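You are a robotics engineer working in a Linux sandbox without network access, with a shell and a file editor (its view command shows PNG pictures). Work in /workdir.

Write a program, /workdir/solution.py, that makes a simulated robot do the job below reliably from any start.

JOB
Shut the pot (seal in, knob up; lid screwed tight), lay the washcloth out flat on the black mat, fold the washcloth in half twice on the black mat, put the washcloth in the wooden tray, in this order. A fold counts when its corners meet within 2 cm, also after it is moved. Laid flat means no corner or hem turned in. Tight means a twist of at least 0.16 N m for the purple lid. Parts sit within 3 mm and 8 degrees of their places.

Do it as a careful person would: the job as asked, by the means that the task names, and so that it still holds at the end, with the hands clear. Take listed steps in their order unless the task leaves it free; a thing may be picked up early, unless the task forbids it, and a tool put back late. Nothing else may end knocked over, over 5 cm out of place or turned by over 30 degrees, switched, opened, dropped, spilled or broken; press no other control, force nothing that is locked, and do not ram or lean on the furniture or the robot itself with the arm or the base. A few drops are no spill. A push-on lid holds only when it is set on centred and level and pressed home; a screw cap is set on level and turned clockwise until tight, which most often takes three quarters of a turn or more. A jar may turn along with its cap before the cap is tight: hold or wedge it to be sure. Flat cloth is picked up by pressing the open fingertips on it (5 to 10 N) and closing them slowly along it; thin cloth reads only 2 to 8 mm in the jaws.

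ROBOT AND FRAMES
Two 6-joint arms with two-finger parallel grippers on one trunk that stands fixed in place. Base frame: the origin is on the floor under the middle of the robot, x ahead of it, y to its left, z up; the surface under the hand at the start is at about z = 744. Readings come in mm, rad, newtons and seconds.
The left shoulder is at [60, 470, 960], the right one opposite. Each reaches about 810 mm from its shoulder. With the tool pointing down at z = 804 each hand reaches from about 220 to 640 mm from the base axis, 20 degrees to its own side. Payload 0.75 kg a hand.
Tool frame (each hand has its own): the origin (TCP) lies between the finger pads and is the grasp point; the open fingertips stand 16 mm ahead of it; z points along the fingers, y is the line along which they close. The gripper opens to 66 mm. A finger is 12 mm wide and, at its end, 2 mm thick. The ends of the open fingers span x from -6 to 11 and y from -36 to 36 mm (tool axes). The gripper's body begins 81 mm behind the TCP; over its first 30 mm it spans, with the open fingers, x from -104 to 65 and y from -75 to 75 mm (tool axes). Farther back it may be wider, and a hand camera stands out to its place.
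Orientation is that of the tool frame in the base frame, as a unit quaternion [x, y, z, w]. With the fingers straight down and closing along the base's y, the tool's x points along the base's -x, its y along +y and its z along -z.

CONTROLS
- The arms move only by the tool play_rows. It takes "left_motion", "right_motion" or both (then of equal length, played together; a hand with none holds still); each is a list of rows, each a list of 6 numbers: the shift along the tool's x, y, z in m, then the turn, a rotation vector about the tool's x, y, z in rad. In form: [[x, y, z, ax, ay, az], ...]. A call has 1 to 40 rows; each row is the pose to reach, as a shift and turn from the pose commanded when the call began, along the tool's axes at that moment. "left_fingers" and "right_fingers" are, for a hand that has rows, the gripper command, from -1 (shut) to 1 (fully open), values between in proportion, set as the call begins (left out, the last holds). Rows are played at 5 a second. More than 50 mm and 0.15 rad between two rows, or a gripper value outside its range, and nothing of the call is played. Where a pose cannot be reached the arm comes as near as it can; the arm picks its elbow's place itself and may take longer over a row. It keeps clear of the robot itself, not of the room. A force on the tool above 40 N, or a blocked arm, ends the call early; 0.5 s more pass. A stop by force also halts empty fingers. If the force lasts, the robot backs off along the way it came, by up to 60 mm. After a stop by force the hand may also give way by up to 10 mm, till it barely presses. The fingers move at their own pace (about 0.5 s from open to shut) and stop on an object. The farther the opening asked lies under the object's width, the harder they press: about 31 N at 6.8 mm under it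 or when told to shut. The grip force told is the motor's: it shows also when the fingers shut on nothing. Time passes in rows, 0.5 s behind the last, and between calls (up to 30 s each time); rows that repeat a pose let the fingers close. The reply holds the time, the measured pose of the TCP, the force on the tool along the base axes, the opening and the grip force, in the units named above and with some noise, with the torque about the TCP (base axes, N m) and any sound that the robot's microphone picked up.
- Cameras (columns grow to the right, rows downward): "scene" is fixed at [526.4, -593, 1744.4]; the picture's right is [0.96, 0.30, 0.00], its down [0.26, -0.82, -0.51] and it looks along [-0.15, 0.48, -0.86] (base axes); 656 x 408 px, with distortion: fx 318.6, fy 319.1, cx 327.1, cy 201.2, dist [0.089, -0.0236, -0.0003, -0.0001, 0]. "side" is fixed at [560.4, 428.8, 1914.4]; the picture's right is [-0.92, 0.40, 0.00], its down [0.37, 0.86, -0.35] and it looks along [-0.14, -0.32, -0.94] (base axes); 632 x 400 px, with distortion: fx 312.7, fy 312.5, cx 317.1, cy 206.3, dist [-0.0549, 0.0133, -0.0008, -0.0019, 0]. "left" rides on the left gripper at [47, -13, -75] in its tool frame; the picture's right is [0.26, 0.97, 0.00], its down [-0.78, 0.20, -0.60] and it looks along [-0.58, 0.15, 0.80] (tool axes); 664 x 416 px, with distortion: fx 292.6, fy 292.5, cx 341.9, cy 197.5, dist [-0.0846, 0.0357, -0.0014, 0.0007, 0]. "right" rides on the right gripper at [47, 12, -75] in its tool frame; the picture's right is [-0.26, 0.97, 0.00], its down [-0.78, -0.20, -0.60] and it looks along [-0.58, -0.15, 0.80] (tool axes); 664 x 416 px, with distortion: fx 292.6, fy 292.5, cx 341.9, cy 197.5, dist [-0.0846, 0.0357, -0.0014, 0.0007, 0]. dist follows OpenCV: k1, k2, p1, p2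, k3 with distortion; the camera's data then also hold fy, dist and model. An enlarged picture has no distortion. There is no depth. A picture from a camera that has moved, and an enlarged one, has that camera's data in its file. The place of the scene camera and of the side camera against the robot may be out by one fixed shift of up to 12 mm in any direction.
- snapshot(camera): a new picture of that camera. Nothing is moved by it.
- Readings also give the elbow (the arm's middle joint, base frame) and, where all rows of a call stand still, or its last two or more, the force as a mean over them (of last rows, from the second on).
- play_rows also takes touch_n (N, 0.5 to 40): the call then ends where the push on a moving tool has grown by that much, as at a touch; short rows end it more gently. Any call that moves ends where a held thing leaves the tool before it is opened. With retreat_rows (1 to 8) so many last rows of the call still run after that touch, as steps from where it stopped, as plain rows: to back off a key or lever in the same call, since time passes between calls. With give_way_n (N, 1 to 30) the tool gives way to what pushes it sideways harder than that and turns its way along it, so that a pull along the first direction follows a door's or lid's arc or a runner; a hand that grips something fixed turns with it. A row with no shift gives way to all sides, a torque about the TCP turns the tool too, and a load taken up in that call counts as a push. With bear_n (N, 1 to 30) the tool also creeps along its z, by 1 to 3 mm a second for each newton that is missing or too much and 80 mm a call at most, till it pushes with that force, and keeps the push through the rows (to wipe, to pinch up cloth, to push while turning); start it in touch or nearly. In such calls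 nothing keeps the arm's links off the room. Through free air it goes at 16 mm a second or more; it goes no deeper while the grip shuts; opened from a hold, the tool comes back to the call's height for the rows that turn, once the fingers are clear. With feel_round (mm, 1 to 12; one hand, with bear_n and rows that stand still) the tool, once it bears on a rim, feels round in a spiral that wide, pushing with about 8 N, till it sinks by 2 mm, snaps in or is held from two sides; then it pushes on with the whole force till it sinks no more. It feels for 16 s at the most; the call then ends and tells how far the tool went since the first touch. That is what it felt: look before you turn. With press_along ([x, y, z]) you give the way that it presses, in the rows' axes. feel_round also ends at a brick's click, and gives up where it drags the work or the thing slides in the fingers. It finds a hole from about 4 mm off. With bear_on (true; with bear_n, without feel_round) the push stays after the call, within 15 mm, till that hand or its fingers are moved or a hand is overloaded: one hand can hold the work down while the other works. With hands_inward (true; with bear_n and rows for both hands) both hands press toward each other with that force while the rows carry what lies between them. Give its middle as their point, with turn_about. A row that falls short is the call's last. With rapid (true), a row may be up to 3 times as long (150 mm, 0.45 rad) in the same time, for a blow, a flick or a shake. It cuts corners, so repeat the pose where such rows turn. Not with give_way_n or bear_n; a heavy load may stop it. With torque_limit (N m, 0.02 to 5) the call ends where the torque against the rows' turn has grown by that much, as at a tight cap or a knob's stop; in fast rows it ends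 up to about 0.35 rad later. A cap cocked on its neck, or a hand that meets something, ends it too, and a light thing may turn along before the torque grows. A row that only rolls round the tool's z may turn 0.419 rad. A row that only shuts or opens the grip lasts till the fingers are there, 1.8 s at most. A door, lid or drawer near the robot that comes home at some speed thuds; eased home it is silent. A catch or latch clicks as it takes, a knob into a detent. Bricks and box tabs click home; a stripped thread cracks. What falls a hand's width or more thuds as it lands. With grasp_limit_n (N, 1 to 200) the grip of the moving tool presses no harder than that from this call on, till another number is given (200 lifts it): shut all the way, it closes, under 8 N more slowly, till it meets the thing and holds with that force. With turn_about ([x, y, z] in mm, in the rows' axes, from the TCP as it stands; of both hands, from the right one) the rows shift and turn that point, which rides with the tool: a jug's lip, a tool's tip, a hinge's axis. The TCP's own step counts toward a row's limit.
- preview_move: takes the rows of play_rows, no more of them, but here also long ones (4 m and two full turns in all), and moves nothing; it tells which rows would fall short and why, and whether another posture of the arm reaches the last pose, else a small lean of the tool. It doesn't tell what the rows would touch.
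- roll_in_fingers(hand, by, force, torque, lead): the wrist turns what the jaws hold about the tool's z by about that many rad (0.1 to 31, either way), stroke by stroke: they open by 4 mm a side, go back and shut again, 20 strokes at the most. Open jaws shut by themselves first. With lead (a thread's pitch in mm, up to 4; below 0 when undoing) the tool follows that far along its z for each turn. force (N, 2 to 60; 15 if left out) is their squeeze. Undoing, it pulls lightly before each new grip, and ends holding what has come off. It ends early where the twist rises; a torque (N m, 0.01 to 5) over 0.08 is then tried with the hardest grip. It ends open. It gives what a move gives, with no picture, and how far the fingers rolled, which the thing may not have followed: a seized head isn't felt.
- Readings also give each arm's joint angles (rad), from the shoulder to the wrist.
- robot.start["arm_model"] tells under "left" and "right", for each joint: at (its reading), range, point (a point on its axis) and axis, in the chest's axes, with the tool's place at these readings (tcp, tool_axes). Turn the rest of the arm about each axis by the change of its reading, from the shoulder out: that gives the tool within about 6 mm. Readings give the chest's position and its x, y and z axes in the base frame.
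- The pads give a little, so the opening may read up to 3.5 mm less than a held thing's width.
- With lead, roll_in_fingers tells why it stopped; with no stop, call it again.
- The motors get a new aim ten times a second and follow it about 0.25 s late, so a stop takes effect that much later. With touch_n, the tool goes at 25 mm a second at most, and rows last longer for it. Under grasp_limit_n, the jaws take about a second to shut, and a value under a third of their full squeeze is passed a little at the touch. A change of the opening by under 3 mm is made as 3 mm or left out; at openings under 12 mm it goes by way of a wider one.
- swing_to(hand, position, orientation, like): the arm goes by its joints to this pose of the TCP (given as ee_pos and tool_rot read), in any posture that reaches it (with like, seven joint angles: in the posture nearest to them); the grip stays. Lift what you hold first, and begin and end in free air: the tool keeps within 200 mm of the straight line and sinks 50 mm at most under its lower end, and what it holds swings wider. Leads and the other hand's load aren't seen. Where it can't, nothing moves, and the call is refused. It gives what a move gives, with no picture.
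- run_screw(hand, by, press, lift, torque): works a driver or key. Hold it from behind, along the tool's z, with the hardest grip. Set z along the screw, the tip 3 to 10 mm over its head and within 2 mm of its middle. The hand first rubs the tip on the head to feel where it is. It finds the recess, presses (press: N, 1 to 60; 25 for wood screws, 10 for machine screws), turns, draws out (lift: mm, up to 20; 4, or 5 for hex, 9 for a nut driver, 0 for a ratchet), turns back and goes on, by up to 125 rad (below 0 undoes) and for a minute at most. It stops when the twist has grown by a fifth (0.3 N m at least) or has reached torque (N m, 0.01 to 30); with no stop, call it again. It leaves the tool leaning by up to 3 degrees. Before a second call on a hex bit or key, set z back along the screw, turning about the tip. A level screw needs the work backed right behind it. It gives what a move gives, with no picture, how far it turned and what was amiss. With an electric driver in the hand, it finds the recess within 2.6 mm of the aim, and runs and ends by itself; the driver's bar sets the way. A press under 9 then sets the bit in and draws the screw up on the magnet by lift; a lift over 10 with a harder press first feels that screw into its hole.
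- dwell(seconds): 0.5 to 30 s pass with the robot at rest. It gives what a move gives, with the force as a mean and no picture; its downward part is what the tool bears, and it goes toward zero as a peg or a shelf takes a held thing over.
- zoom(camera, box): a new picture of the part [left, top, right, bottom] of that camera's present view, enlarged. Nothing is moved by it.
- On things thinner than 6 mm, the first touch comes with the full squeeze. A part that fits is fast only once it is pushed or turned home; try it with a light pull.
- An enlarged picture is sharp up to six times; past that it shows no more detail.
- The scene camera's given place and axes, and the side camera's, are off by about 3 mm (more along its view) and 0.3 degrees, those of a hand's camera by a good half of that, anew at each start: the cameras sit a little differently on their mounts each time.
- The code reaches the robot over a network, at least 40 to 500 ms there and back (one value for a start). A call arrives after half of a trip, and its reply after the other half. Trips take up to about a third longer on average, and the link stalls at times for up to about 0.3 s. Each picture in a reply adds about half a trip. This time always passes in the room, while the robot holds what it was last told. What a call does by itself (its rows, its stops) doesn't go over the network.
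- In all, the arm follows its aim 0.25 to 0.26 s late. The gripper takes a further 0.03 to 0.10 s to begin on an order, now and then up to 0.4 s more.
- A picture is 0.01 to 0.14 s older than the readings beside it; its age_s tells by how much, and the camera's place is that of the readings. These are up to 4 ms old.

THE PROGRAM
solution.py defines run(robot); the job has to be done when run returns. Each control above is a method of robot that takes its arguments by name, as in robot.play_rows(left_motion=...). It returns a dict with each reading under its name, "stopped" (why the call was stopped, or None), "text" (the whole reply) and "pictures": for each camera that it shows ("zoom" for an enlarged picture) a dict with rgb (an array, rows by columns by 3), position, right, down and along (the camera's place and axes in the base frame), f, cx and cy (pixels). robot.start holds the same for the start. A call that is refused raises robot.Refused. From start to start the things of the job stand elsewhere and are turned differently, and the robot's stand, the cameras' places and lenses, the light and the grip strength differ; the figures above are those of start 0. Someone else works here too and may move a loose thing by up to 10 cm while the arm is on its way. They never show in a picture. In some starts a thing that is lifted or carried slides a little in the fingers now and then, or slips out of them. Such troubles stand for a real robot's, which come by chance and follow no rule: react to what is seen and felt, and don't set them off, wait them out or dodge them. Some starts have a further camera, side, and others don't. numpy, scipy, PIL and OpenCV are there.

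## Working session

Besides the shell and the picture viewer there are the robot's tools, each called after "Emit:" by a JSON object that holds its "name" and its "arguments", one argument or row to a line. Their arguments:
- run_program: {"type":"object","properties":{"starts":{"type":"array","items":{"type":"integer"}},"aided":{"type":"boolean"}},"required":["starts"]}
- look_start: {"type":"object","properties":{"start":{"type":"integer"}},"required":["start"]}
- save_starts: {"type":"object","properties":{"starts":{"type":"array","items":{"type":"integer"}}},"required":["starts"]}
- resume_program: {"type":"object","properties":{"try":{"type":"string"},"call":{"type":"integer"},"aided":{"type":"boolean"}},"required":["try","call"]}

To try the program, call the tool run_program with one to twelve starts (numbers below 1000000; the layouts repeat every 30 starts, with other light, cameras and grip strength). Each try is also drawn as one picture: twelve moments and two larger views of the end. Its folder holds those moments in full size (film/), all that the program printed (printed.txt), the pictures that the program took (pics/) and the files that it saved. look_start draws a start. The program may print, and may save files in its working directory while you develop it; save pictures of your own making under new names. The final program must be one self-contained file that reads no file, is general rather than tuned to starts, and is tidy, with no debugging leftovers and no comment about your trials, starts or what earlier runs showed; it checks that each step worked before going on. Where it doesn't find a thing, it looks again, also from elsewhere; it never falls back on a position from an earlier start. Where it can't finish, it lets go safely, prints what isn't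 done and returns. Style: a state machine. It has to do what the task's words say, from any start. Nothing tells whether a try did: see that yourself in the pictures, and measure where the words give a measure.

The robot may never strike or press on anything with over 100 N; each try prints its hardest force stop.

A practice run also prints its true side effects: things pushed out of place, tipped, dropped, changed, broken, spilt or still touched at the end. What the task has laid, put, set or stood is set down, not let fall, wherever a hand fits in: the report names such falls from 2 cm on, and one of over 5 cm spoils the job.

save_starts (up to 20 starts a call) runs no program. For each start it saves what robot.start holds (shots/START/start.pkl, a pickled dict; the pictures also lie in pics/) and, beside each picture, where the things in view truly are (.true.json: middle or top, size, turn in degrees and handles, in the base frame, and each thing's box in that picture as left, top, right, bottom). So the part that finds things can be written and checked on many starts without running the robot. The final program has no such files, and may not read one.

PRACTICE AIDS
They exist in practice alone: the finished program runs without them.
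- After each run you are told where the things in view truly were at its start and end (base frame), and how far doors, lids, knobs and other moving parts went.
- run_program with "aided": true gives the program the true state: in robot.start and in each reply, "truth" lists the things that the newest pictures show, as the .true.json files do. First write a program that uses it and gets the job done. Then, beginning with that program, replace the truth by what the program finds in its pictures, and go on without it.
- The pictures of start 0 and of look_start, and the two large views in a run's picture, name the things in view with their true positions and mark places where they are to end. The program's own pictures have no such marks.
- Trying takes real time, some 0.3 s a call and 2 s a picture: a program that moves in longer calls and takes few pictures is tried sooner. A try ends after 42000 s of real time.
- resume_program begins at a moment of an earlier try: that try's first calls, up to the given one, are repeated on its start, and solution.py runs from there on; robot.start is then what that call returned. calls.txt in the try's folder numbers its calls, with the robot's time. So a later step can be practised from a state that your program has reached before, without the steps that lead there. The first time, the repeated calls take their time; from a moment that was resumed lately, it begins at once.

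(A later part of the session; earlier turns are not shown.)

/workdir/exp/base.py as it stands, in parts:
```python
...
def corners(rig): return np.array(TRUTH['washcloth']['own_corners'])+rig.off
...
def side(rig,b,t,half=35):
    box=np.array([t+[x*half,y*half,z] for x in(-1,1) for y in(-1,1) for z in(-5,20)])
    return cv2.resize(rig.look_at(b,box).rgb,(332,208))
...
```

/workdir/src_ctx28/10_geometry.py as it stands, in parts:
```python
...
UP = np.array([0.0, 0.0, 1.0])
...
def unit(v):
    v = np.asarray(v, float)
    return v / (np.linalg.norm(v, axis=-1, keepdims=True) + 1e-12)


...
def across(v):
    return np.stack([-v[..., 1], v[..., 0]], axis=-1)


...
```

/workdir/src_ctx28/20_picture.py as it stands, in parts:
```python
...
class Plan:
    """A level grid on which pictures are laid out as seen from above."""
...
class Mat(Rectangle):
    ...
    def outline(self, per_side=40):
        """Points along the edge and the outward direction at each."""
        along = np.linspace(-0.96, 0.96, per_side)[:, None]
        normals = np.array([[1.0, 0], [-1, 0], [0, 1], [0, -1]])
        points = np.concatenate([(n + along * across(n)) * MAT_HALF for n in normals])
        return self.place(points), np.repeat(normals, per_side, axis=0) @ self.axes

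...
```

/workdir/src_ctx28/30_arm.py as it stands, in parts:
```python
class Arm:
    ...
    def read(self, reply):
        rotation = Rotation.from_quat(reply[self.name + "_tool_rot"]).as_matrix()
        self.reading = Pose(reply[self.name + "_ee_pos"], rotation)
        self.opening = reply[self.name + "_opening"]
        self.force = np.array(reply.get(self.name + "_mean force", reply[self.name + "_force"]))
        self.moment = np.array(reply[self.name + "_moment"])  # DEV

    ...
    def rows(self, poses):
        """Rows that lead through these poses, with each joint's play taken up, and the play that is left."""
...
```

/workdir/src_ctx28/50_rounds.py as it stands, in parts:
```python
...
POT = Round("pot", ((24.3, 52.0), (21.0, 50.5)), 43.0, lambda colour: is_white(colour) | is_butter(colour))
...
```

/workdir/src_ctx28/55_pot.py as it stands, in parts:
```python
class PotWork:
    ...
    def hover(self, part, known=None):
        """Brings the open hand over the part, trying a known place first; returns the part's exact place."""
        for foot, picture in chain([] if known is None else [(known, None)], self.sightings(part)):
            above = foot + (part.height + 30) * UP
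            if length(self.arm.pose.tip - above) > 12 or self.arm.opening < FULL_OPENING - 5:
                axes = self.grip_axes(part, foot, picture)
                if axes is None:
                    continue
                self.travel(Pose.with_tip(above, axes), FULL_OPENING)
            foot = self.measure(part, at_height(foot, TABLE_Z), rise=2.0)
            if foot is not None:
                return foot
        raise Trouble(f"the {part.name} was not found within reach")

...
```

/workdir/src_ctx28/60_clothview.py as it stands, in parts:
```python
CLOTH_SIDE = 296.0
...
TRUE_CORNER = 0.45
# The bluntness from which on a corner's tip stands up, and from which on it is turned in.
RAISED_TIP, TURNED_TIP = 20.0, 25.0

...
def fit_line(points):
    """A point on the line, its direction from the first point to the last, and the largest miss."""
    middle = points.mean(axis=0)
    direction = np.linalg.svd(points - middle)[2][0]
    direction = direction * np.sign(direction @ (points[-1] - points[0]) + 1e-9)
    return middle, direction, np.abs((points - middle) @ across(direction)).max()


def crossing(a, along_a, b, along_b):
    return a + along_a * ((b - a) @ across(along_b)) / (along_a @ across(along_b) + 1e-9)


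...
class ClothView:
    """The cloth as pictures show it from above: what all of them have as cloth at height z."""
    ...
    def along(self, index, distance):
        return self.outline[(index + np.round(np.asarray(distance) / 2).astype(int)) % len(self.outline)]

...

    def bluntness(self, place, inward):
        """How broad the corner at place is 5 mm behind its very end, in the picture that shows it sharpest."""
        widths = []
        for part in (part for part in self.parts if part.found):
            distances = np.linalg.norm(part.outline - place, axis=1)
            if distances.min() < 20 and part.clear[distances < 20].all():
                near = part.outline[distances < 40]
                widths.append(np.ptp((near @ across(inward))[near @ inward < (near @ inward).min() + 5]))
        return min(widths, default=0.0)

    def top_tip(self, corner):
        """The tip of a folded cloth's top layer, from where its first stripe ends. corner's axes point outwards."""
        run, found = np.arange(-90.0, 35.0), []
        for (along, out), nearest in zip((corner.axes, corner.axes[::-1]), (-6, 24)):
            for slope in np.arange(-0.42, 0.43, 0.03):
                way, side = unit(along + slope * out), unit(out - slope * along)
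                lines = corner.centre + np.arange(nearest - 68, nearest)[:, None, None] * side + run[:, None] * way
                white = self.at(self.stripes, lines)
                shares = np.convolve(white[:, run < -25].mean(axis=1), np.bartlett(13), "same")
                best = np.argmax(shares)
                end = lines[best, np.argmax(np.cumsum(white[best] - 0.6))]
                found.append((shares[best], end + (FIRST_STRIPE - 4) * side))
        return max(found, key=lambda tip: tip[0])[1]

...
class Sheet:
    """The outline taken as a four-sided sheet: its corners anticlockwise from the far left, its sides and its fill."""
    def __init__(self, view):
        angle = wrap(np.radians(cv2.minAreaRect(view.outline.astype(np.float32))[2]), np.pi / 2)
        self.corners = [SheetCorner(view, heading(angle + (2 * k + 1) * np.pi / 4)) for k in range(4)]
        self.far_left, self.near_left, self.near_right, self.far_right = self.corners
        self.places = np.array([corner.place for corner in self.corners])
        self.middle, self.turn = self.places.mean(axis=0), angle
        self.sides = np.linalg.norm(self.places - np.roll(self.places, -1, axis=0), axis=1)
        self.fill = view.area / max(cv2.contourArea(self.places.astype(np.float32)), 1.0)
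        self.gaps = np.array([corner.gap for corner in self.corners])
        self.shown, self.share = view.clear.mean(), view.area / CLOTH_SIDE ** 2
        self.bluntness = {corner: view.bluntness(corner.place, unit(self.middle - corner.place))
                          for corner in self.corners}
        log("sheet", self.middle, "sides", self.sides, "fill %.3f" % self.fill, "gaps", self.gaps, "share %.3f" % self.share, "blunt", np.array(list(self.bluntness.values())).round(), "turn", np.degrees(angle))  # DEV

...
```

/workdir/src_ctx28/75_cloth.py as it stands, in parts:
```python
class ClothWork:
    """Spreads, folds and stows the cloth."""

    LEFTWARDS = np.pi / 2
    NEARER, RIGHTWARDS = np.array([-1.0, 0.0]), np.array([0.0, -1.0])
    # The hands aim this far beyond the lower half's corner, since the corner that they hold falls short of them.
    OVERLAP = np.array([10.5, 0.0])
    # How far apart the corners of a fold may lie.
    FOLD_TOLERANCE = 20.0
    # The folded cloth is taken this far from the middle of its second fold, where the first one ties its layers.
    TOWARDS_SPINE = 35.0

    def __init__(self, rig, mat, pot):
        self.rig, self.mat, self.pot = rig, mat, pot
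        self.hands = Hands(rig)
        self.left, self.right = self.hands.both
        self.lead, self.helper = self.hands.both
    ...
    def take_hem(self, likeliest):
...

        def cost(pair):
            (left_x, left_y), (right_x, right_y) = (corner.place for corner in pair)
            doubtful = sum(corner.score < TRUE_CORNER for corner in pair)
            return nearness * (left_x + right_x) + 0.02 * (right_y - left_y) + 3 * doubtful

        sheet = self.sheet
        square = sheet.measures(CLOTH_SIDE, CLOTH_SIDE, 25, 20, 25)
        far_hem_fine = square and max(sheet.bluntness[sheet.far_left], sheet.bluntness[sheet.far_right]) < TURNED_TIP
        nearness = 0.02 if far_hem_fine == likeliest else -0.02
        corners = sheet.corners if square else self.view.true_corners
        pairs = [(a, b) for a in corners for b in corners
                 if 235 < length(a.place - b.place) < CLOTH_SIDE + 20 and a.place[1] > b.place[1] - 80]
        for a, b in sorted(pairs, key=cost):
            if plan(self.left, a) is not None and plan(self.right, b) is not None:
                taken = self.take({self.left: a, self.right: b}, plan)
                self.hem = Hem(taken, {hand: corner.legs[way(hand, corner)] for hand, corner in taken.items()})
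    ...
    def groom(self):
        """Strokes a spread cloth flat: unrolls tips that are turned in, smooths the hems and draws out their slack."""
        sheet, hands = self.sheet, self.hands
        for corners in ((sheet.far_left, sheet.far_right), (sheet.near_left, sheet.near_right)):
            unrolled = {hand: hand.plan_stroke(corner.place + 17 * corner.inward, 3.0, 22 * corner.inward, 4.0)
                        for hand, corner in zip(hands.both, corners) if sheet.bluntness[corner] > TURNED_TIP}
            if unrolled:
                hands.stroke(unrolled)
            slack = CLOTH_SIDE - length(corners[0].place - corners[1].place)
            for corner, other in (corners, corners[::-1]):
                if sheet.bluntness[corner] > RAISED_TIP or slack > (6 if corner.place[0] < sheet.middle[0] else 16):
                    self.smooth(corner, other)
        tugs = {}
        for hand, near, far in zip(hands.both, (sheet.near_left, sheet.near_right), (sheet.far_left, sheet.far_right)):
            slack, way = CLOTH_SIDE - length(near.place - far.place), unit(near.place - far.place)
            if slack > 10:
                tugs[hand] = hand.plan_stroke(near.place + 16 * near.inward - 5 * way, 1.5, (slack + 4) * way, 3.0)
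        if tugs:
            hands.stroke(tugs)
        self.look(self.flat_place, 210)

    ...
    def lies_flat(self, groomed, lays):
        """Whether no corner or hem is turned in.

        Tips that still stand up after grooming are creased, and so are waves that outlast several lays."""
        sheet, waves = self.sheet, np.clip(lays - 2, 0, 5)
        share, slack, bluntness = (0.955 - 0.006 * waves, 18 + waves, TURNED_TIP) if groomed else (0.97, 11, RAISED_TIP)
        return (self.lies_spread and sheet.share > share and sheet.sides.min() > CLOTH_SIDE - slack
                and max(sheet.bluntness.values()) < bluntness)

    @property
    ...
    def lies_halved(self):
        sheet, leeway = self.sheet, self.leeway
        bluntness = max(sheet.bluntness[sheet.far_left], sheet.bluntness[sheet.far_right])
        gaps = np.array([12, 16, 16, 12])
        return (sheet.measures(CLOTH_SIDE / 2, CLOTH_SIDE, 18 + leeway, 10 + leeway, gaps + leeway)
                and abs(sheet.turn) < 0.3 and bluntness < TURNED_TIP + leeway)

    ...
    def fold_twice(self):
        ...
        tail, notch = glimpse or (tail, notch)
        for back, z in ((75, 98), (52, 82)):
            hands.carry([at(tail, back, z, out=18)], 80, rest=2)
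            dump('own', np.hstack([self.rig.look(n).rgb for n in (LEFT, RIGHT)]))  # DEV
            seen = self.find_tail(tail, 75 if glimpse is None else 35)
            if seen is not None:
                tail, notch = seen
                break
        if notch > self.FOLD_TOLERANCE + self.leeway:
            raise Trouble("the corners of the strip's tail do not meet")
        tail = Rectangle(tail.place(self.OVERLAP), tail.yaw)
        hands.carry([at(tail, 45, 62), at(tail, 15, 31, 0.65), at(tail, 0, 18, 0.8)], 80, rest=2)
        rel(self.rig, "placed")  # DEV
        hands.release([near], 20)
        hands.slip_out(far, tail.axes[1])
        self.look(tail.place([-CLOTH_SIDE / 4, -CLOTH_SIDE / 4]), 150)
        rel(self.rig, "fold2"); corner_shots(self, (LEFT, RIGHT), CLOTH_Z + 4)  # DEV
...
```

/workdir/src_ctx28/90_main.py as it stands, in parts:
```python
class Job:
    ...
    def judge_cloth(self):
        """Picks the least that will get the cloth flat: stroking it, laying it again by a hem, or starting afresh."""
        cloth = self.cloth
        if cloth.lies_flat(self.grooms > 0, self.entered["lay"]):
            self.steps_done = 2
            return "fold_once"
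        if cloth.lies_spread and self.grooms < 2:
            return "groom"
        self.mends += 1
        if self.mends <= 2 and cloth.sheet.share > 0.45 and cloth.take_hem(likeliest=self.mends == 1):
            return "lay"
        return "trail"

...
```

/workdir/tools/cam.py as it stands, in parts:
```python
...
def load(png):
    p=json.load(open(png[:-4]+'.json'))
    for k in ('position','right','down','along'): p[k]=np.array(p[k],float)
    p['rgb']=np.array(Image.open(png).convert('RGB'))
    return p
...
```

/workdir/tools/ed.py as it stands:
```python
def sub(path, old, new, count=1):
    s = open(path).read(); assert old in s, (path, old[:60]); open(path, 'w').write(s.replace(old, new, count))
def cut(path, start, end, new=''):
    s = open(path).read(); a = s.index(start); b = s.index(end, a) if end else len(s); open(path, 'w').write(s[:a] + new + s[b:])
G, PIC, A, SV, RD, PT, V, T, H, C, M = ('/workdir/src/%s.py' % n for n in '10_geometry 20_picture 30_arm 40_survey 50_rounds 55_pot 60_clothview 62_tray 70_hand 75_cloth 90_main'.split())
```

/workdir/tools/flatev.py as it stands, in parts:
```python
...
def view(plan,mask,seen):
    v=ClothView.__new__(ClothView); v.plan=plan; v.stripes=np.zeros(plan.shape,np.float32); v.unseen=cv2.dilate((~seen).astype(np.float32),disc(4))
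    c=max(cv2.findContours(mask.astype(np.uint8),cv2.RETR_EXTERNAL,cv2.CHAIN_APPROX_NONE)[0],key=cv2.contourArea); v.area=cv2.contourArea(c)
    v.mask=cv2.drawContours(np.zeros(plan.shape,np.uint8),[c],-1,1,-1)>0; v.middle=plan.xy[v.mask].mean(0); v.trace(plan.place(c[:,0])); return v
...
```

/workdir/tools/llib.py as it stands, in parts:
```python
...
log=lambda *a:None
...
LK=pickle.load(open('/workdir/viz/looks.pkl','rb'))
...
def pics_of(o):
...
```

```bash
cd /workdir && PYTHONPATH=tools python3 - <<'E'
from ed import *
sub(V, '''    def top_tip(self, corner):''', '''    def flaw(self, corner, reach):
        """How far a corner is from flat and sharp: by how much its tip falls short of where its hems would meet,
        taken over this reach, and by how much either side of that tip is too broad."""
        hems = [fit_line(self.along(corner.index, way * np.arange(44, reach, 2))) for way in (1, -1)]
        offsets, inward = self.outline - crossing(*hems[0][:2], *hems[1][:2]), unit(hems[0][1] + hems[1][1])
        depths = offsets @ inward
        return depths.min() + np.ptp(offsets[depths < depths.min() + 8] @ across(inward)) / 2 - 8

    def top_tip(self, corner):''')
sub(V, '''        log("sheet", self.middle,''', '''        self.flaws = {corner: view.flaw(corner, np.clip(self.sides.min() - 18, 100, 200)) for corner in self.corners}
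        log("sheet", self.middle,''')
sub(V, '''"turn", np.degrees(angle))  # DEV''', '''"flaws", np.array(list(self.flaws.values())).round(), "turn", np.degrees(angle))  # DEV''')
E
cat tools/off.py; cat > tools/fh1.py <<'E'
exec(open("/workdir/tools/llib.py").read())
from collections import Counter
print(Counter((o['state'],len(o['ps'])) for o in LK))
out=[]
for o in LK:
    if o['state']!='fold_once' or len(o['ps'])<3: continue
    ps=pics_of(o)
    if ps is None: continue
    v=ClothView(Plan(o['mid'],[140,210],1.5),ps); s=Sheet(v); c=o['c']
    for k in (0,3):
        cc=c[np.argsort(np.linalg.norm(c[:,:2]-s.places[k],axis=1))[:2]]
        ins=[cv2.pointPolygonTest(v.outline.astype(np.float32),tuple(map(float,t[:2])),True) for t in cc]
        out.append((s.flaws[s.corners[k]],s.bluntness[s.corners[k]],s.gaps[k],np.linalg.norm(cc[0]-cc[1]),cc[:,2].max(),min(ins),o['name'],k,o['next']))
out.sort(reverse=True)
for r in out[:25]: print('flaw %4.1f blunt %2.0f gap %4.1f | pair %4.1f z %2.0f ins %4.1f'%r[:6],*r[6:])
print(len(out), np.percentile([r[0] for r in out],[50,90,95]))
print('worst pairs')
for r in sorted(out,key=lambda r:-r[3])[:14]: print('flaw %4.1f blunt %2.0f gap %4.1f | pair %4.1f z %2.0f ins %4.1f'%r[:6],*r[6:])
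E
time python3 tools/fh1.py
```

```text
# offline access to the solution's code
import glob, pickle, numpy as np
src=''.join(open(f).read() for f in ['/workdir/src/10_geometry.py','/workdir/src/dev.py']+sorted(glob.glob('/workdir/src/[2-9]*.py')))
exec(compile(src,'sol','exec'))
_DEV['quiet']=True
def start(s): return pickle.load(open(f'/workdir/shots/{s}/start.pkl','rb'))
def runpics(d):
    out={}
    for n,r in pickle.load(open(d+'/pics.pkl','rb')).items():
        if r['rgb'] is None: continue
        p=Picture(dict(rgb=cv2.imdecode(r['rgb'],1),position=r['pose'][0],right=r['pose'][1][:,0],down=r['pose'][1][:,1],along=r['pose'][1][:,2],f=r['focal'][0],fy=r['focal'][1],cx=r['centre'][0],cy=r['centre'][1],dist=r['distortion']),r['table_colour'])
        p.camera=r['camera']; p.truth=r['truth']; p.number=n
        if r.get('tool'): p.tool=Pose(*r['tool'])
        if r.get('hidden') is not None: p.hidden=cv2.imdecode(r['hidden'],0).astype(np.float32)
        out[n]=p
    return out
Counter({('lay', 3): 200, ('find_cloth', 3): 180, ('fold_once', 3): 117, ('groom', 3): 104, ('fold_twice', 3): 87, ('find_cloth', 2): 84, ('look_into_tray', 2): 72, ('stow', 2): 12, ('pat', 2): 10})
flaw 28.6 blunt 15 gap 13.0 | pair 24.0 z 17 ins -1.9 243_226@238 0 find_cloth
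flaw 27.8 blunt 26 gap 10.0 | pair 22.8 z  1 ins -3.2 234_172@419 3 fold_twice
flaw 25.9 blunt 20 gap  2.3 | pair 34.2 z  1 ins -5.0 234_172@593 0 find_cloth
flaw 17.5 blunt 36 gap  8.2 | pair 20.5 z  4 ins -4.8 192_98@294 3 find_cloth
flaw 17.2 blunt 40 gap  3.3 | pair 36.4 z  9 ins -4.5 234_172@371 0 find_cloth
flaw 17.1 blunt 10 gap  5.2 | pair 20.4 z 21 ins  0.8 234_172@593 3 find_cloth
flaw 17.1 blunt 18 gap  7.6 | pair  6.6 z  4 ins -2.5 220_125@106 3 fold_twice
flaw 15.0 blunt 17 gap  9.7 | pair 12.2 z  1 ins -4.2 243_233@410 3 find_cloth
flaw 14.5 blunt 15 gap  7.6 | pair 14.2 z  2 ins -3.6 243_226@365 0 fold_twice
flaw 14.5 blunt 17 gap  5.1 | pair  5.0 z  1 ins  1.2 192_101@218 3 fold_twice
flaw 13.8 blunt 10 gap  6.2 | pair 16.8 z 15 ins -2.6 243_222@667 3 fold_twice
flaw 13.8 blunt 22 gap  7.6 | pair 12.0 z  1 ins -1.1 220_123@192 3 fold_twice
flaw 13.3 blunt 18 gap  5.6 | pair  3.6 z  1 ins  0.2 234_165@111 3 fold_twice
flaw 13.1 blunt 15 gap  5.6 | pair 11.8 z 12 ins -2.0 224_160@196 3 fold_twice
flaw 12.8 blunt 13 gap  6.7 | pair  4.2 z  2 ins -3.4 221_148@207 0 fold_twice
flaw 12.7 blunt 11 gap  4.3 | pair  9.0 z  2 ins -1.3 221_143@986 3 fold_twice
flaw 12.5 blunt  9 gap  6.4 | pair 15.4 z 17 ins -3.0 192_94@105 3 fold_twice
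flaw 12.0 blunt 17 gap  5.1 | pair  9.7 z 12 ins  1.3 234_168@563 0 fold_twice
flaw 11.8 blunt 10 gap  4.6 | pair  7.0 z  3 ins -2.9 221_148@657 3 fold_twice
flaw 11.3 blunt 21 gap  6.2 | pair  3.3 z  2 ins -2.5 192_93@572 0 fold_twice
flaw 11.2 blunt 28 gap  8.4 | pair 16.1 z  6 ins -3.0 243_233@410 0 find_cloth
flaw 11.2 blunt 18 gap  5.3 | pair  5.9 z  2 ins -2.4 192_72@299 3 fold_twice
flaw 11.2 blunt 13 gap  6.8 | pair 14.3 z 11 ins -2.8 221_141@448 3 fold_twice
flaw 11.0 blunt 15 gap  8.6 | pair 22.4 z 18 ins -3.3 234_191@417 0 fold_twice
flaw 10.9 blunt 19 gap  3.9 | pair  3.7 z  2 ins -2.6 192_72@299 0 fold_twice
234 [ 5.7 11.  13.5]
worst pairs
flaw  8.6 blunt 13 gap  6.5 | pair 39.8 z  7 ins -2.0 221_141@217 0 fold_twice
flaw  2.2 blunt  9 gap  1.3 | pair 36.8 z  7 ins -2.4 243_231@227 3 fold_twice
flaw 17.2 blunt 40 gap  3.3 | pair 36.4 z  9 ins -4.5 234_172@371 0 find_cloth
flaw 25.9 blunt 20 gap  2.3 | pair 34.2 z  1 ins -5.0 234_172@593 0 find_cloth
flaw  7.8 blunt 15 gap  1.2 | pair 29.9 z  7 ins -1.1 243_222@568 0 fold_twice
flaw  6.6 blunt 15 gap  1.6 | pair 29.5 z 12 ins  0.7 234_172@683 3 fold_twice
flaw  4.2 blunt 10 gap  2.2 | pair 28.2 z 20 ins -0.1 221_147@506 3 fold_twice
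flaw  5.8 blunt 12 gap  4.2 | pair 25.6 z 14 ins -2.0 243_222@568 3 fold_twice
flaw -0.2 blunt 10 gap  1.4 | pair 25.0 z  8 ins -0.9 221_141@448 0 fold_twice
flaw  7.8 blunt 15 gap  5.0 | pair 24.2 z 19 ins -3.5 243_232@264 0 fold_twice
flaw 28.6 blunt 15 gap 13.0 | pair 24.0 z 17 ins -1.9 243_226@238 0 find_cloth
flaw  1.2 blunt  6 gap  1.2 | pair 23.7 z 23 ins  0.8 234_175@640 3 fold_twice
flaw 27.8 blunt 26 gap 10.0 | pair 22.8 z  1 ins -3.2 234_172@419 3 fold_twice
flaw 11.0 blunt 15 gap  8.6 | pair 22.4 z 18 ins -3.3 234_191@417 0 fold_twice
real	0m33.539s
user	0m31.539s
sys	0m2.173s
```

```bash
cd /workdir && cat > tools/fg1.py <<'E'
import pickle,numpy as np
R=pickle.load(open('viz/ft.pkl','rb')); D={}
for r in R: D.setdefault(r['name'],[]).append(r)
names=list(D); c5=lambda r:r['f']['gB']+r['f']['w8']/2; rows=[]
for a,b in zip(names,names[1:]):
    if a.split('@')[0]==b.split('@')[0] and D[a][0]['next']=='groom' and D[b][0]['state']=='groom' and int(b.split('@')[1])-int(a.split('@')[1])<60:
        for k in range(4): rows.append((c5(D[a][k]),D[a][k]['f']['blunt'],D[a][k]['t'][2],D[a][k]['inside'],c5(D[b][k]),D[b][k]['t'][2],D[b][k]['inside'],a,k))
rows.sort(reverse=True)
for r in rows:
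    if r[0]>10.5 or r[4]>12.5: print('c5 %4.1f blunt %2.0f z %2.0f ins %4.1f -> c5 %4.1f z %2.0f ins %4.1f'%r[:7],*r[7:])
print(len(rows))
E
python3 tools/fg1.py
```

```text
c5 44.6 blunt 32 z  3 ins 17.4 -> c5 18.3 z  1 ins 10.2 234_172@641 2
c5 43.2 blunt 48 z  1 ins 19.3 -> c5 44.6 z  3 ins 17.4 234_172@620 2
c5 36.8 blunt 33 z 11 ins  7.2 -> c5 33.5 z 19 ins  0.6 221_147@399 3
c5 33.5 blunt 14 z 19 ins  0.6 -> c5 33.6 z 19 ins  0.5 221_147@420 3
c5 32.2 blunt 23 z 18 ins  5.6 -> c5 31.0 z 18 ins  5.3 221_147@451 3
c5 32.1 blunt 26 z 21 ins -5.5 -> c5 21.7 z 12 ins -7.8 220_128@136 2
c5 31.0 blunt 18 z 18 ins  5.3 -> c5 30.8 z 18 ins  4.9 221_147@468 3
c5 30.2 blunt 17 z  1 ins 11.2 -> c5 30.3 z  1 ins 12.4 243_231@193 2
c5 25.7 blunt  6 z 24 ins -8.0 -> c5 14.8 z 14 ins -6.2 224_157@705 3
c5 23.7 blunt 19 z 13 ins 12.7 -> c5 22.9 z 14 ins 11.7 234_172@328 2
c5 23.5 blunt 32 z  1 ins  9.3 -> c5 19.3 z  1 ins  9.1 243_226@331 0
c5 22.9 blunt 23 z 14 ins 11.7 -> c5 29.1 z 20 ins -2.4 234_172@337 2
c5 22.5 blunt 26 z 19 ins -8.3 -> c5  7.1 z 10 ins -13.3 192_99@496 2
c5 21.0 blunt 22 z  1 ins -4.1 -> c5 33.8 z  1 ins  5.1 234_168@320 1
c5 20.8 blunt 10 z  1 ins  4.2 -> c5 18.7 z  1 ins  3.1 234_173@687 3
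c5 20.3 blunt 26 z 15 ins  2.0 -> c5 12.0 z 11 ins -0.1 192_98@388 2
c5 20.2 blunt 30 z  1 ins  2.7 -> c5 -0.4 z  1 ins -1.4 220_137@311 2
c5 20.1 blunt 23 z  1 ins -6.1 -> c5 20.0 z  1 ins -6.6 221_151@599 1
c5 20.0 blunt 26 z  1 ins -4.8 -> c5  8.6 z  1 ins -5.2 224_159@655 3
c5 20.0 blunt 32 z  1 ins  3.7 -> c5 18.1 z  1 ins  0.6 243_233@272 2
c5 20.0 blunt 30 z  9 ins  1.6 -> c5  7.9 z  9 ins -2.0 234_173@586 1
c5 19.9 blunt 31 z 13 ins 11.5 -> c5  7.5 z 14 ins  7.6 234_191@383 0
c5 19.2 blunt 11 z 20 ins  0.9 -> c5 15.3 z 21 ins  0.6 192_96@497 0
c5 19.0 blunt 13 z 21 ins  1.1 -> c5 18.2 z 20 ins -0.5 234_175@610 3
c5 18.7 blunt 12 z  1 ins  3.1 -> c5 18.6 z  1 ins  3.0 234_173@700 3
c5 18.5 blunt 34 z  1 ins  4.7 -> c5 15.5 z  1 ins -0.1 243_233@376 1
c5 18.3 blunt 15 z 12 ins -7.1 -> c5 19.4 z 12 ins -7.4 192_99@560 3
c5 18.1 blunt 30 z  1 ins  0.6 -> c5 18.2 z  1 ins  0.8 243_233@285 2
c5 18.0 blunt 28 z  1 ins  1.3 -> c5 16.9 z  1 ins  3.6 243_233@241 2
c5 17.8 blunt 13 z  1 ins -3.4 -> c5 17.9 z  1 ins -3.9 224_157@452 1
c5 17.7 blunt 24 z 13 ins -5.4 -> c5 14.3 z 13 ins -5.0 234_168@533 2
c5 17.1 blunt 26 z 15 ins -0.9 -> c5  3.1 z  9 ins -2.2 221_146@225 2
c5 16.9 blunt 26 z 14 ins -2.6 -> c5 12.9 z 12 ins -3.3 220_129@85 2
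c5 16.7 blunt 26 z  1 ins  2.1 -> c5 16.7 z  1 ins  6.1 192_99@432 1
c5 16.7 blunt 18 z  1 ins -11.0 -> c5 14.0 z  1 ins -11.2 221_151@530 0
c5 16.7 blunt 24 z 16 ins  3.9 -> c5 15.9 z 15 ins  2.3 234_175@610 0
c5 16.5 blunt 21 z 11 ins  3.7 -> c5 18.5 z 11 ins  2.6 243_222@538 3
c5 16.0 blunt 32 z  1 ins  4.2 -> c5 18.0 z  1 ins  1.3 243_233@228 2
c5 15.6 blunt 12 z 13 ins -4.0 -> c5  8.7 z  9 ins -2.4 221_151@486 3
c5 15.5 blunt 24 z  1 ins -9.9 -> c5 12.5 z  1 ins -10.9 221_151@578 0
c5 15.4 blunt 20 z  1 ins -10.8 -> c5 10.4 z  1 ins -8.9 221_151@486 0
c5 15.3 blunt 29 z  8 ins -0.3 -> c5  9.1 z  9 ins -7.6 224_159@719 2
c5 15.1 blunt 12 z 12 ins -3.1 -> c5 17.3 z 12 ins -2.5 221_152@402 2
c5 15.0 blunt 22 z 13 ins  0.2 -> c5  1.3 z  6 ins -0.3 221_143@635 1
c5 15.0 blunt 11 z 13 ins -2.2 -> c5 10.3 z 12 ins -2.0 224_159@655 1
c5 14.7 blunt 18 z 18 ins  7.0 -> c5 19.8 z 18 ins  7.1 243_232@230 0
c5 14.0 blunt 17 z  1 ins -11.2 -> c5  9.9 z  1 ins -7.5 221_151@547 0
c5 13.7 blunt 12 z  9 ins -10.6 -> c5  8.7 z 11 ins -11.5 192_99@496 3
c5 13.7 blunt 26 z 11 ins  0.7 -> c5  5.7 z  9 ins -3.9 221_151@877 2
c5 13.2 blunt 13 z 13 ins -2.2 -> c5 13.0 z 13 ins -2.4 221_151@688 3
c5 12.9 blunt 24 z  1 ins  0.1 -> c5  6.9 z  1 ins -2.5 234_173@334 1
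c5 12.6 blunt 19 z  1 ins -1.6 -> c5 13.1 z  1 ins -1.3 221_143@1161 3
c5 12.5 blunt 13 z 14 ins -2.6 -> c5 10.4 z 14 ins -2.6 221_151@723 3
c5 12.5 blunt 20 z  1 ins -10.9 -> c5  9.8 z  1 ins -10.7 221_151@599 0
c5 12.5 blunt 25 z 10 ins  7.2 -> c5  2.8 z 10 ins  4.5 192_99@496 0
c5 12.4 blunt 21 z  3 ins -1.2 -> c5  7.0 z  1 ins -3.7 221_152@402 1
c5 12.4 blunt 13 z  4 ins -3.9 -> c5 12.3 z  4 ins -4.1 243_229@182 0
c5 12.2 blunt 14 z 14 ins -2.4 -> c5 13.2 z 13 ins -2.2 221_151@671 3
c5 12.0 blunt 15 z 13 ins  3.5 -> c5 11.6 z 13 ins  3.2 243_228@206 0
c5 11.8 blunt 12 z 14 ins -2.2 -> c5 11.6 z 14 ins -2.8 221_151@775 3
c5 11.8 blunt 22 z 11 ins -1.2 -> c5 10.5 z  9 ins -1.7 234_173@687 1
c5 11.8 blunt 19 z  1 ins -5.5 -> c5  5.3 z  2 ins -3.9 234_172@620 3
c5 11.8 blunt 15 z  1 ins -4.0 -> c5 11.5 z  1 ins -4.2 243_233@507 0
c5 11.7 blunt 12 z 10 ins -1.4 -> c5 12.0 z 10 ins -1.9 221_141@418 3
c5 11.6 blunt 12 z 14 ins -2.8 -> c5 11.5 z 14 ins -3.2 221_151@792 3
c5 11.6 blunt 13 z 13 ins -2.4 -> c5 12.2 z 13 ins -2.2 224_157@705 1
c5 11.6 blunt 17 z  1 ins -0.4 -> c5 11.2 z  1 ins -0.1 192_72@273 3
c5 11.6 blunt 17 z  1 ins -2.6 -> c5 10.8 z  2 ins -2.0 243_222@538 0
c5 11.4 blunt 25 z  1 ins -3.9 -> c5  8.1 z  1 ins -4.6 234_172@620 0
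c5 11.4 blunt 15 z  1 ins  2.7 -> c5  8.7 z  1 ins  1.0 243_224@197 0
c5 11.3 blunt 16 z  1 ins -0.5 -> c5 12.2 z  1 ins -0.0 234_168@320 3
c5 11.3 blunt 13 z  1 ins -1.1 -> c5  9.6 z  1 ins -1.4 220_128@136 3
c5 11.3 blunt 20 z 11 ins  7.0 -> c5  9.1 z 11 ins  7.5 192_98@388 0
c5 11.3 blunt 17 z 10 ins -5.6 -> c5  9.2 z 10 ins -6.8 221_147@399 2
c5 11.3 blunt 24 z 10 ins -0.7 -> c5  8.8 z 10 ins -2.1 243_227@203 2
c5 11.1 blunt 11 z 16 ins -1.3 -> c5  5.9 z 14 ins -2.8 220_134@154 1
c5 11.0 blunt 13 z 10 ins  4.5 -> c5 10.9 z 10 ins  4.5 234_168@533 0
c5 10.9 blunt 10 z  4 ins -2.6 -> c5  0.8 z  7 ins -2.6 224_162@295 1
c5 10.7 blunt 11 z 10 ins -3.3 -> c5  8.2 z 10 ins -4.1 221_151@530 3
c5 10.0 blunt 13 z  9 ins  1.6 -> c5 12.8 z  9 ins  0.6 192_98@551 0
c5  8.6 blunt 20 z  1 ins -5.2 -> c5 17.3 z  1 ins -4.1 224_159@680 3
c5  5.5 blunt 15 z  1 ins  2.7 -> c5 15.2 z  1 ins  5.1 221_141@183 1
c5 -2.3 blunt 15 z  1 ins -0.1 -> c5 20.3 z  1 ins  8.6 243_226@200 1
c5 -10.5 blunt  9 z  1 ins -4.1 -> c5 20.1 z  1 ins -6.1 221_151@578 1
404
```

```bash
cd /workdir && PYTHONPATH=tools python3 - <<'E'
from ed import *
import re
s=open(V).read()
a=s.index('    def bluntness(self'); b=s.index('    def flaw(self')
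s=s[:a]+s[b:]
open(V,'w').write(s)
sub(V, '''        self.bluntness = {corner: view.bluntness(corner.place, unit(self.middle - corner.place))
                          for corner in self.corners}
''', '')
sub(V, '''"blunt", np.array(list(self.bluntness.values())).round(), ''', '')
sub(V, '''# The bluntness from which on a corner's tip stands up, and from which on it is turned in.
RAISED_TIP, TURNED_TIP = 20.0, 25.0''', '''# The flaw from which on a corner's tip stands up, and from which on it is turned in.
RAISED_TIP, TURNED_TIP = 10.5, 12.5''')
sub(V, '''        """How far a corner is from flat and sharp: by how much its tip falls short of where its hems would meet,
        taken over this reach, and by how much either side of that tip is too broad."""''', '''        """How far a corner is from lying flat and sharp.

        That is by how much its tip falls short of where its hems, taken over this reach, would meet,
        plus by how much it is too broad on either side."""''')
sub(C, '''max(sheet.bluntness[sheet.far_left], sheet.bluntness[sheet.far_right]) < TURNED_TIP''', '''sheet.far_flaw < TURNED_TIP''')
sub(V, '''        log("sheet", self.middle,''', '''        self.far_flaw = max(self.flaws[self.far_left], self.flaws[self.far_right])
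        self.near_flaw = max(self.flaws[self.near_left], self.flaws[self.near_right])
        log("sheet", self.middle,''')
sub(C, '''if sheet.bluntness[corner] > TURNED_TIP}''', '''if sheet.flaws[corner] > TURNED_TIP}''')
sub(C, '''if sheet.bluntness[corner] > RAISED_TIP or''', '''if sheet.flaws[corner] > RAISED_TIP or''')
sub(C, '''        Tips that still stand up after grooming are creased, and so are waves that outlast several lays."""
        sheet, waves = self.sheet, np.clip(lays - 2, 0, 5)
        share, slack, bluntness = (0.955 - 0.006 * waves, 18 + waves, TURNED_TIP) if groomed else (0.97, 11, RAISED_TIP)
        return (self.lies_spread and sheet.share > share and sheet.sides.min() > CLOTH_SIDE - slack
                and max(sheet.bluntness.values()) < bluntness)
''', '''        Tips that still stand up after grooming are creased, and so is whatever outlasts several lays."""
        sheet, waves, creases = self.sheet, np.clip(lays - 2, 0, 5), np.clip(lays - 7, 0, 9)
        share, slack, flaw = (0.955 - 0.006 * waves, 18 + waves, TURNED_TIP) if groomed else (0.97, 11, RAISED_TIP)
        return (self.lies_spread and sheet.share > share and sheet.sides.min() > CLOTH_SIDE - slack
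                and max(sheet.far_flaw, sheet.near_flaw - 2) < flaw + creases)
''')
sub(C, '''        sheet, leeway = self.sheet, self.leeway
        bluntness = max(sheet.bluntness[sheet.far_left], sheet.bluntness[sheet.far_right])
        gaps = np.array([12, 16, 16, 12])
''', '''        sheet, leeway, gaps = self.sheet, self.leeway, np.array([12, 16, 16, 12])
''')
sub(C, '''and abs(sheet.turn) < 0.3 and bluntness < TURNED_TIP + leeway)''', '''and abs(sheet.turn) < 0.3 and sheet.far_flaw < TURNED_TIP + 4 + leeway)''')
sub(C, '''if notch > self.FOLD_TOLERANCE + self.leeway:''', '''if notch > self.TAIL_TOLERANCE + self.leeway:''')
sub(C, '''    # How far apart the corners of a fold may lie.
    FOLD_TOLERANCE = 20.0''', '''    # How far apart the corners of a fold may lie, and those of its lower half before the upper one is laid on them.
    FOLD_TOLERANCE, TAIL_TOLERANCE = 20.0, 14.7''')
sub(M, 'cloth.sheet.share > 0.45', 'cloth.sheet.share > 0.89')
sub(PT, '''above = foot + (part.height + 30) * UP''', '''above = foot + max(part.height + 30, POT.height + 10) * UP''')
E
grep -n "blunt" src/*.py; python3 tools/f2.py 243 234 224 221 | awk '{print}' | tail -42 | cut -c1-150
```

```text
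221_151   996 12.7 18.8 | TR  -7,  4,  9 TL  -5,  3, 11 BL  -3,  1, 10 | flatz  1 notch  2 c5   8,  5, 10,  2 ept  13
221_146   304 13.5 13.1 | TR  -1,  4,  6 TL   2, 10,  8 BL   6,  5, 11 | flatz  1 notch  4 c5   2, -0,  3,  3 ept   7
221_143   277 14.2 10.9 | TR  -3, 10,  2 TL   4, 13,  2 BL   4,  8,  4 | flatz  1 notch  4 c5   2,  5,  1,  1 ept   3
221_145   360 14.2 11.0 | TR  -9, 10,  4 TL   1,  6,  3 BL   1,  4, 10 | flatz  4 notch 14 c5   4,  4,  8,  6 ept   5
224_153   262 14.2 12.7 | TR  -4,  3,  1 TL   4,  3,  1 BL   9, -2,  2 | flatz  1 notch  0 c5   2,  2, -2,  0 ept   8
234_169   491 14.5 13.3 | TR  -6, 10, -1 TL   5,  5,  1 BL   6,  3,  4 | flatz  5 notch 14 c5   5, -3,  2,  5 ept   3
224_157   247 14.8  rej | TR  -0,  2,  2 TL  -1,  0,  3 BL   4,-10,  9 | flatz  1 notch  6 c5   2,  3,  6,  4 ept   4
243_227   282 14.9 11.4 | TR  -0,  3,  5 TL   3,  4,  8 BL   8, -9,  6 | flatz  1 notch  4 c5  10,  2,  9,  4 ept   5
243_224   284 15.1 16.2 | TR   0,  9,  1 TL   5, 14,  1 BL   2, 13,  4 | flatz  1 notch  2 c5   9, -5, -0,  5 ept   6
224_160   245 15.2 12.1 | TR  -2,  7,  2 TL  -1, 12,  4 BL  -2, 14,  6 | flatz  1 notch  2 c5   5, -2,  2,  9 ept   5
234_175   204 15.3 25.0 | TR  -2,  5,  0 TL   7, 14,  0 BL  11,  7,  5 | flatz  1 notch  2 c5   4, -1, -3,  6 ept  10
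224_155   616 15.5 12.7 | TR  -7,  2,  2 TL   2, -1,  2 BL   6, -5,  8 | flatz  1 notch  8 c5   6,  4,  6, -3 ept   4
221_144   294 15.6 12.1 | TR  -5,  5,  0 TL   4, -3,  4 BL   5, -4,  7 | flatz  4 notch 10 c5  -0,  8,  2,  6 ept   2
224_163   253 15.6 14.4 | TR  -4, 10,  2 TL  -5, 15,  3 BL  -3, 13,  6 | flatz  1 notch  4 c5   7,  1,  4,  5 ept   3
221_142   433 16.3 19.0 | TR  -3,  8,  0 TL -13, 10,  2 BL  -6,  8,  8 | flatz  9 notch  9 c5  -1,  4,  1,  4 ept   0
234_166   180 16.4  9.2 | TR   3, -2,  1 TL  10,  3,  2 BL  15, -7,  2 | flatz  1 notch  2 c5   3, 11,  5, -1 ept   0
234_168   612 16.6 18.6 | TR  -7,  7, 13 TL  -2,  0,  9 BL  -0, -4, 15 | flatz 10 notch 14 c5  11,  8, 14,  7 ept   3
234_171   154 16.6 15.0 | TR  -5,  6,  2 TL  -3, 13,  2 BL  -2, 14,  9 | flatz  3 notch  4 c5  -3,  4,  5, 17 ept   3
221_147   271 16.7 36.2 | TR  -3, 16,  2 TL  -3, 15,  3 BL  -2, 12,  5 | flatz  1 notch  2 c5   3, -6, -2,  6 ept   5
221_148   706 17.3 13.6 | TR  -2,  5,  1 TL   4, -5,  5 BL   5, -8, 11 | flatz  6 notch  5 c5   3,  3,  6,  8 ept   4
224_159   806 18.3 31.6 | TR -13,  3,  6 TL   4,  1,  1 BL   5, -2,  3 | flatz  1 notch  2 c5   0,  2,  9,  3 ept   1
221_141   497 18.5 19.3 | TR   2,  7,  1 TL  -8, 10,  0 BL  -7,  8, 15 | flatz  3 notch  4 c5   5,  9,  1, 12 ept  11
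221_147   555 18.8 12.7 | TR  -8, 12,  9 TL   2, -0,  1 BL   1, -3,  5 | flatz  1 notch 19 c5   7, -6,  6, 31 ept   6
243_233   590 18.8 17.9 | TR -14, 12,  5 TL  -0,  3,  2 BL   1, -0,  6 | flatz  1 notch 16 c5  11,  2,  2,  1 ept   3
243_228   281 19.2 16.3 | TR  -2, -0,  1 TL   9,  5,  0 BL  13, -3, 13 | flatz 13 notch  4 c5  12,  3,  2,  1 ept   8
224_162   378 19.3 20.7 | TR -13, 14,  4 TL   0,  4,  1 BL   0,  5,  4 | flatz  1 notch 18 c5   4,  1,  3,  2 ept   5
221_151   325 19.4  rej | TR -13, 15,  0 TL  -1,  9,  4 BL  -0,  7,  5 | flatz  1 notch 20 c5   8,  4, -1,  4 ept  13
243_226   414 19.5 22.4 | TR -13, 11,  4 TL  -4,  7,  2 BL -18, -6,  5 | flatz  1 notch 18 c5  19,  5,  6, -2 ept   6
221_152   609 20.2 18.5 | TR  -2, 16, -1 TL  -2, 20,  0 BL  -3, 16,  9 | flatz  5 notch  2 c5   2, 16,  5,  6 ept   5
224_156   305 20.8 20.6 | TR -15, 14,  3 TL -13, 10,  4 BL  -9, 10,  5 | flatz  1 notch 15 c5   5,  1,  5,  1 ept   5
221_143  1236 22.5 18.0 | TR  15, 16,  5 TL   6, 17,  4 BL  15, 12, 10 | flatz  8 notch  2 c5  -3, 10,  2, 13 ept   6
221_148   256 22.9 32.8 | TR -10, 10, -1 TL  -0, -8,  1 BL   3, -9,  2 | flatz  1 notch 15 c5  15,  1,  3, -0 ept   4
224_157   788 23.3 20.1 | TR  -4,  4,  3 TL  -5,  4,  4 BL  -5, -6, 22 | flatz 10 notch  8 c5   1, 12,  9, 15 ept   7
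243_232   313 23.8 26.2 | TR  -2,  3,  1 TL   2,  7,  1 BL   1, -4, 22 | flatz 18 notch  6 c5  20,  3,  1,  5 ept   3
221_143  1035 24.3 33.5 | TR  10, 18,  4 TL  11, 21,  6 BL  12, 19,  9 | flatz 10 notch  4 c5  -3,  7, -3, 15 ept   8
221_148   453 25.3 26.0 | TR  -7,  7,  6 TL   1,-12,  2 BL   1,-15, 15 | flatz 13 notch 13 c5  11,  1,  6,  3 ept   8
243_222   716 28.0  rej | TR  14, 21,  3 TL   7, 27,  1 BL  10, 21, 10 | flatz  1 notch  4 c5   9,  1,  4, 16 ept   4
234_172   732 29.9  rej | TR -20, -9,  2 TL  -4, 13, 13 BL  -5, 13, 14 | flatz  1 notch  4 c5   5, -2, 18,  4 ept   5
234_172   468 31.8  rej | TR  -7, 19,-15 TL -15, 26, -8 BL -13, 28, -6 | flatz  1 notch  4 c5   7,  0,  4,  6 ept   6
243_231   276 35.0 34.5 | TR -23,-11, -4 TL -10, 11, 16 BL  -3, -7, 24 | flatz 11 notch  2 c5  -3,  1, 30,  3 ept   3
234_168   407 35.1 34.2 | TR  -4, 21, -6 TL   0, 30,  3 BL  -2, 35,  5 | flatz  1 notch  2 c5   3, 34, -3, 12 ept   2
221_143   541 84.1  rej | TR -15, 14,  3 TL  48,-41,  0 BL  45,-40, 15 | flatz 17 notch  6 c5   4,  9, -1,  4 ept  10
```

```bash
cd /workdir && ./mk 'peek=1,checkpoints=1,keep=0,halt_time=2600'; df -h /workdir | tail -1
```

```text
/dev/vda        252G   35G   47G  43% /
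```

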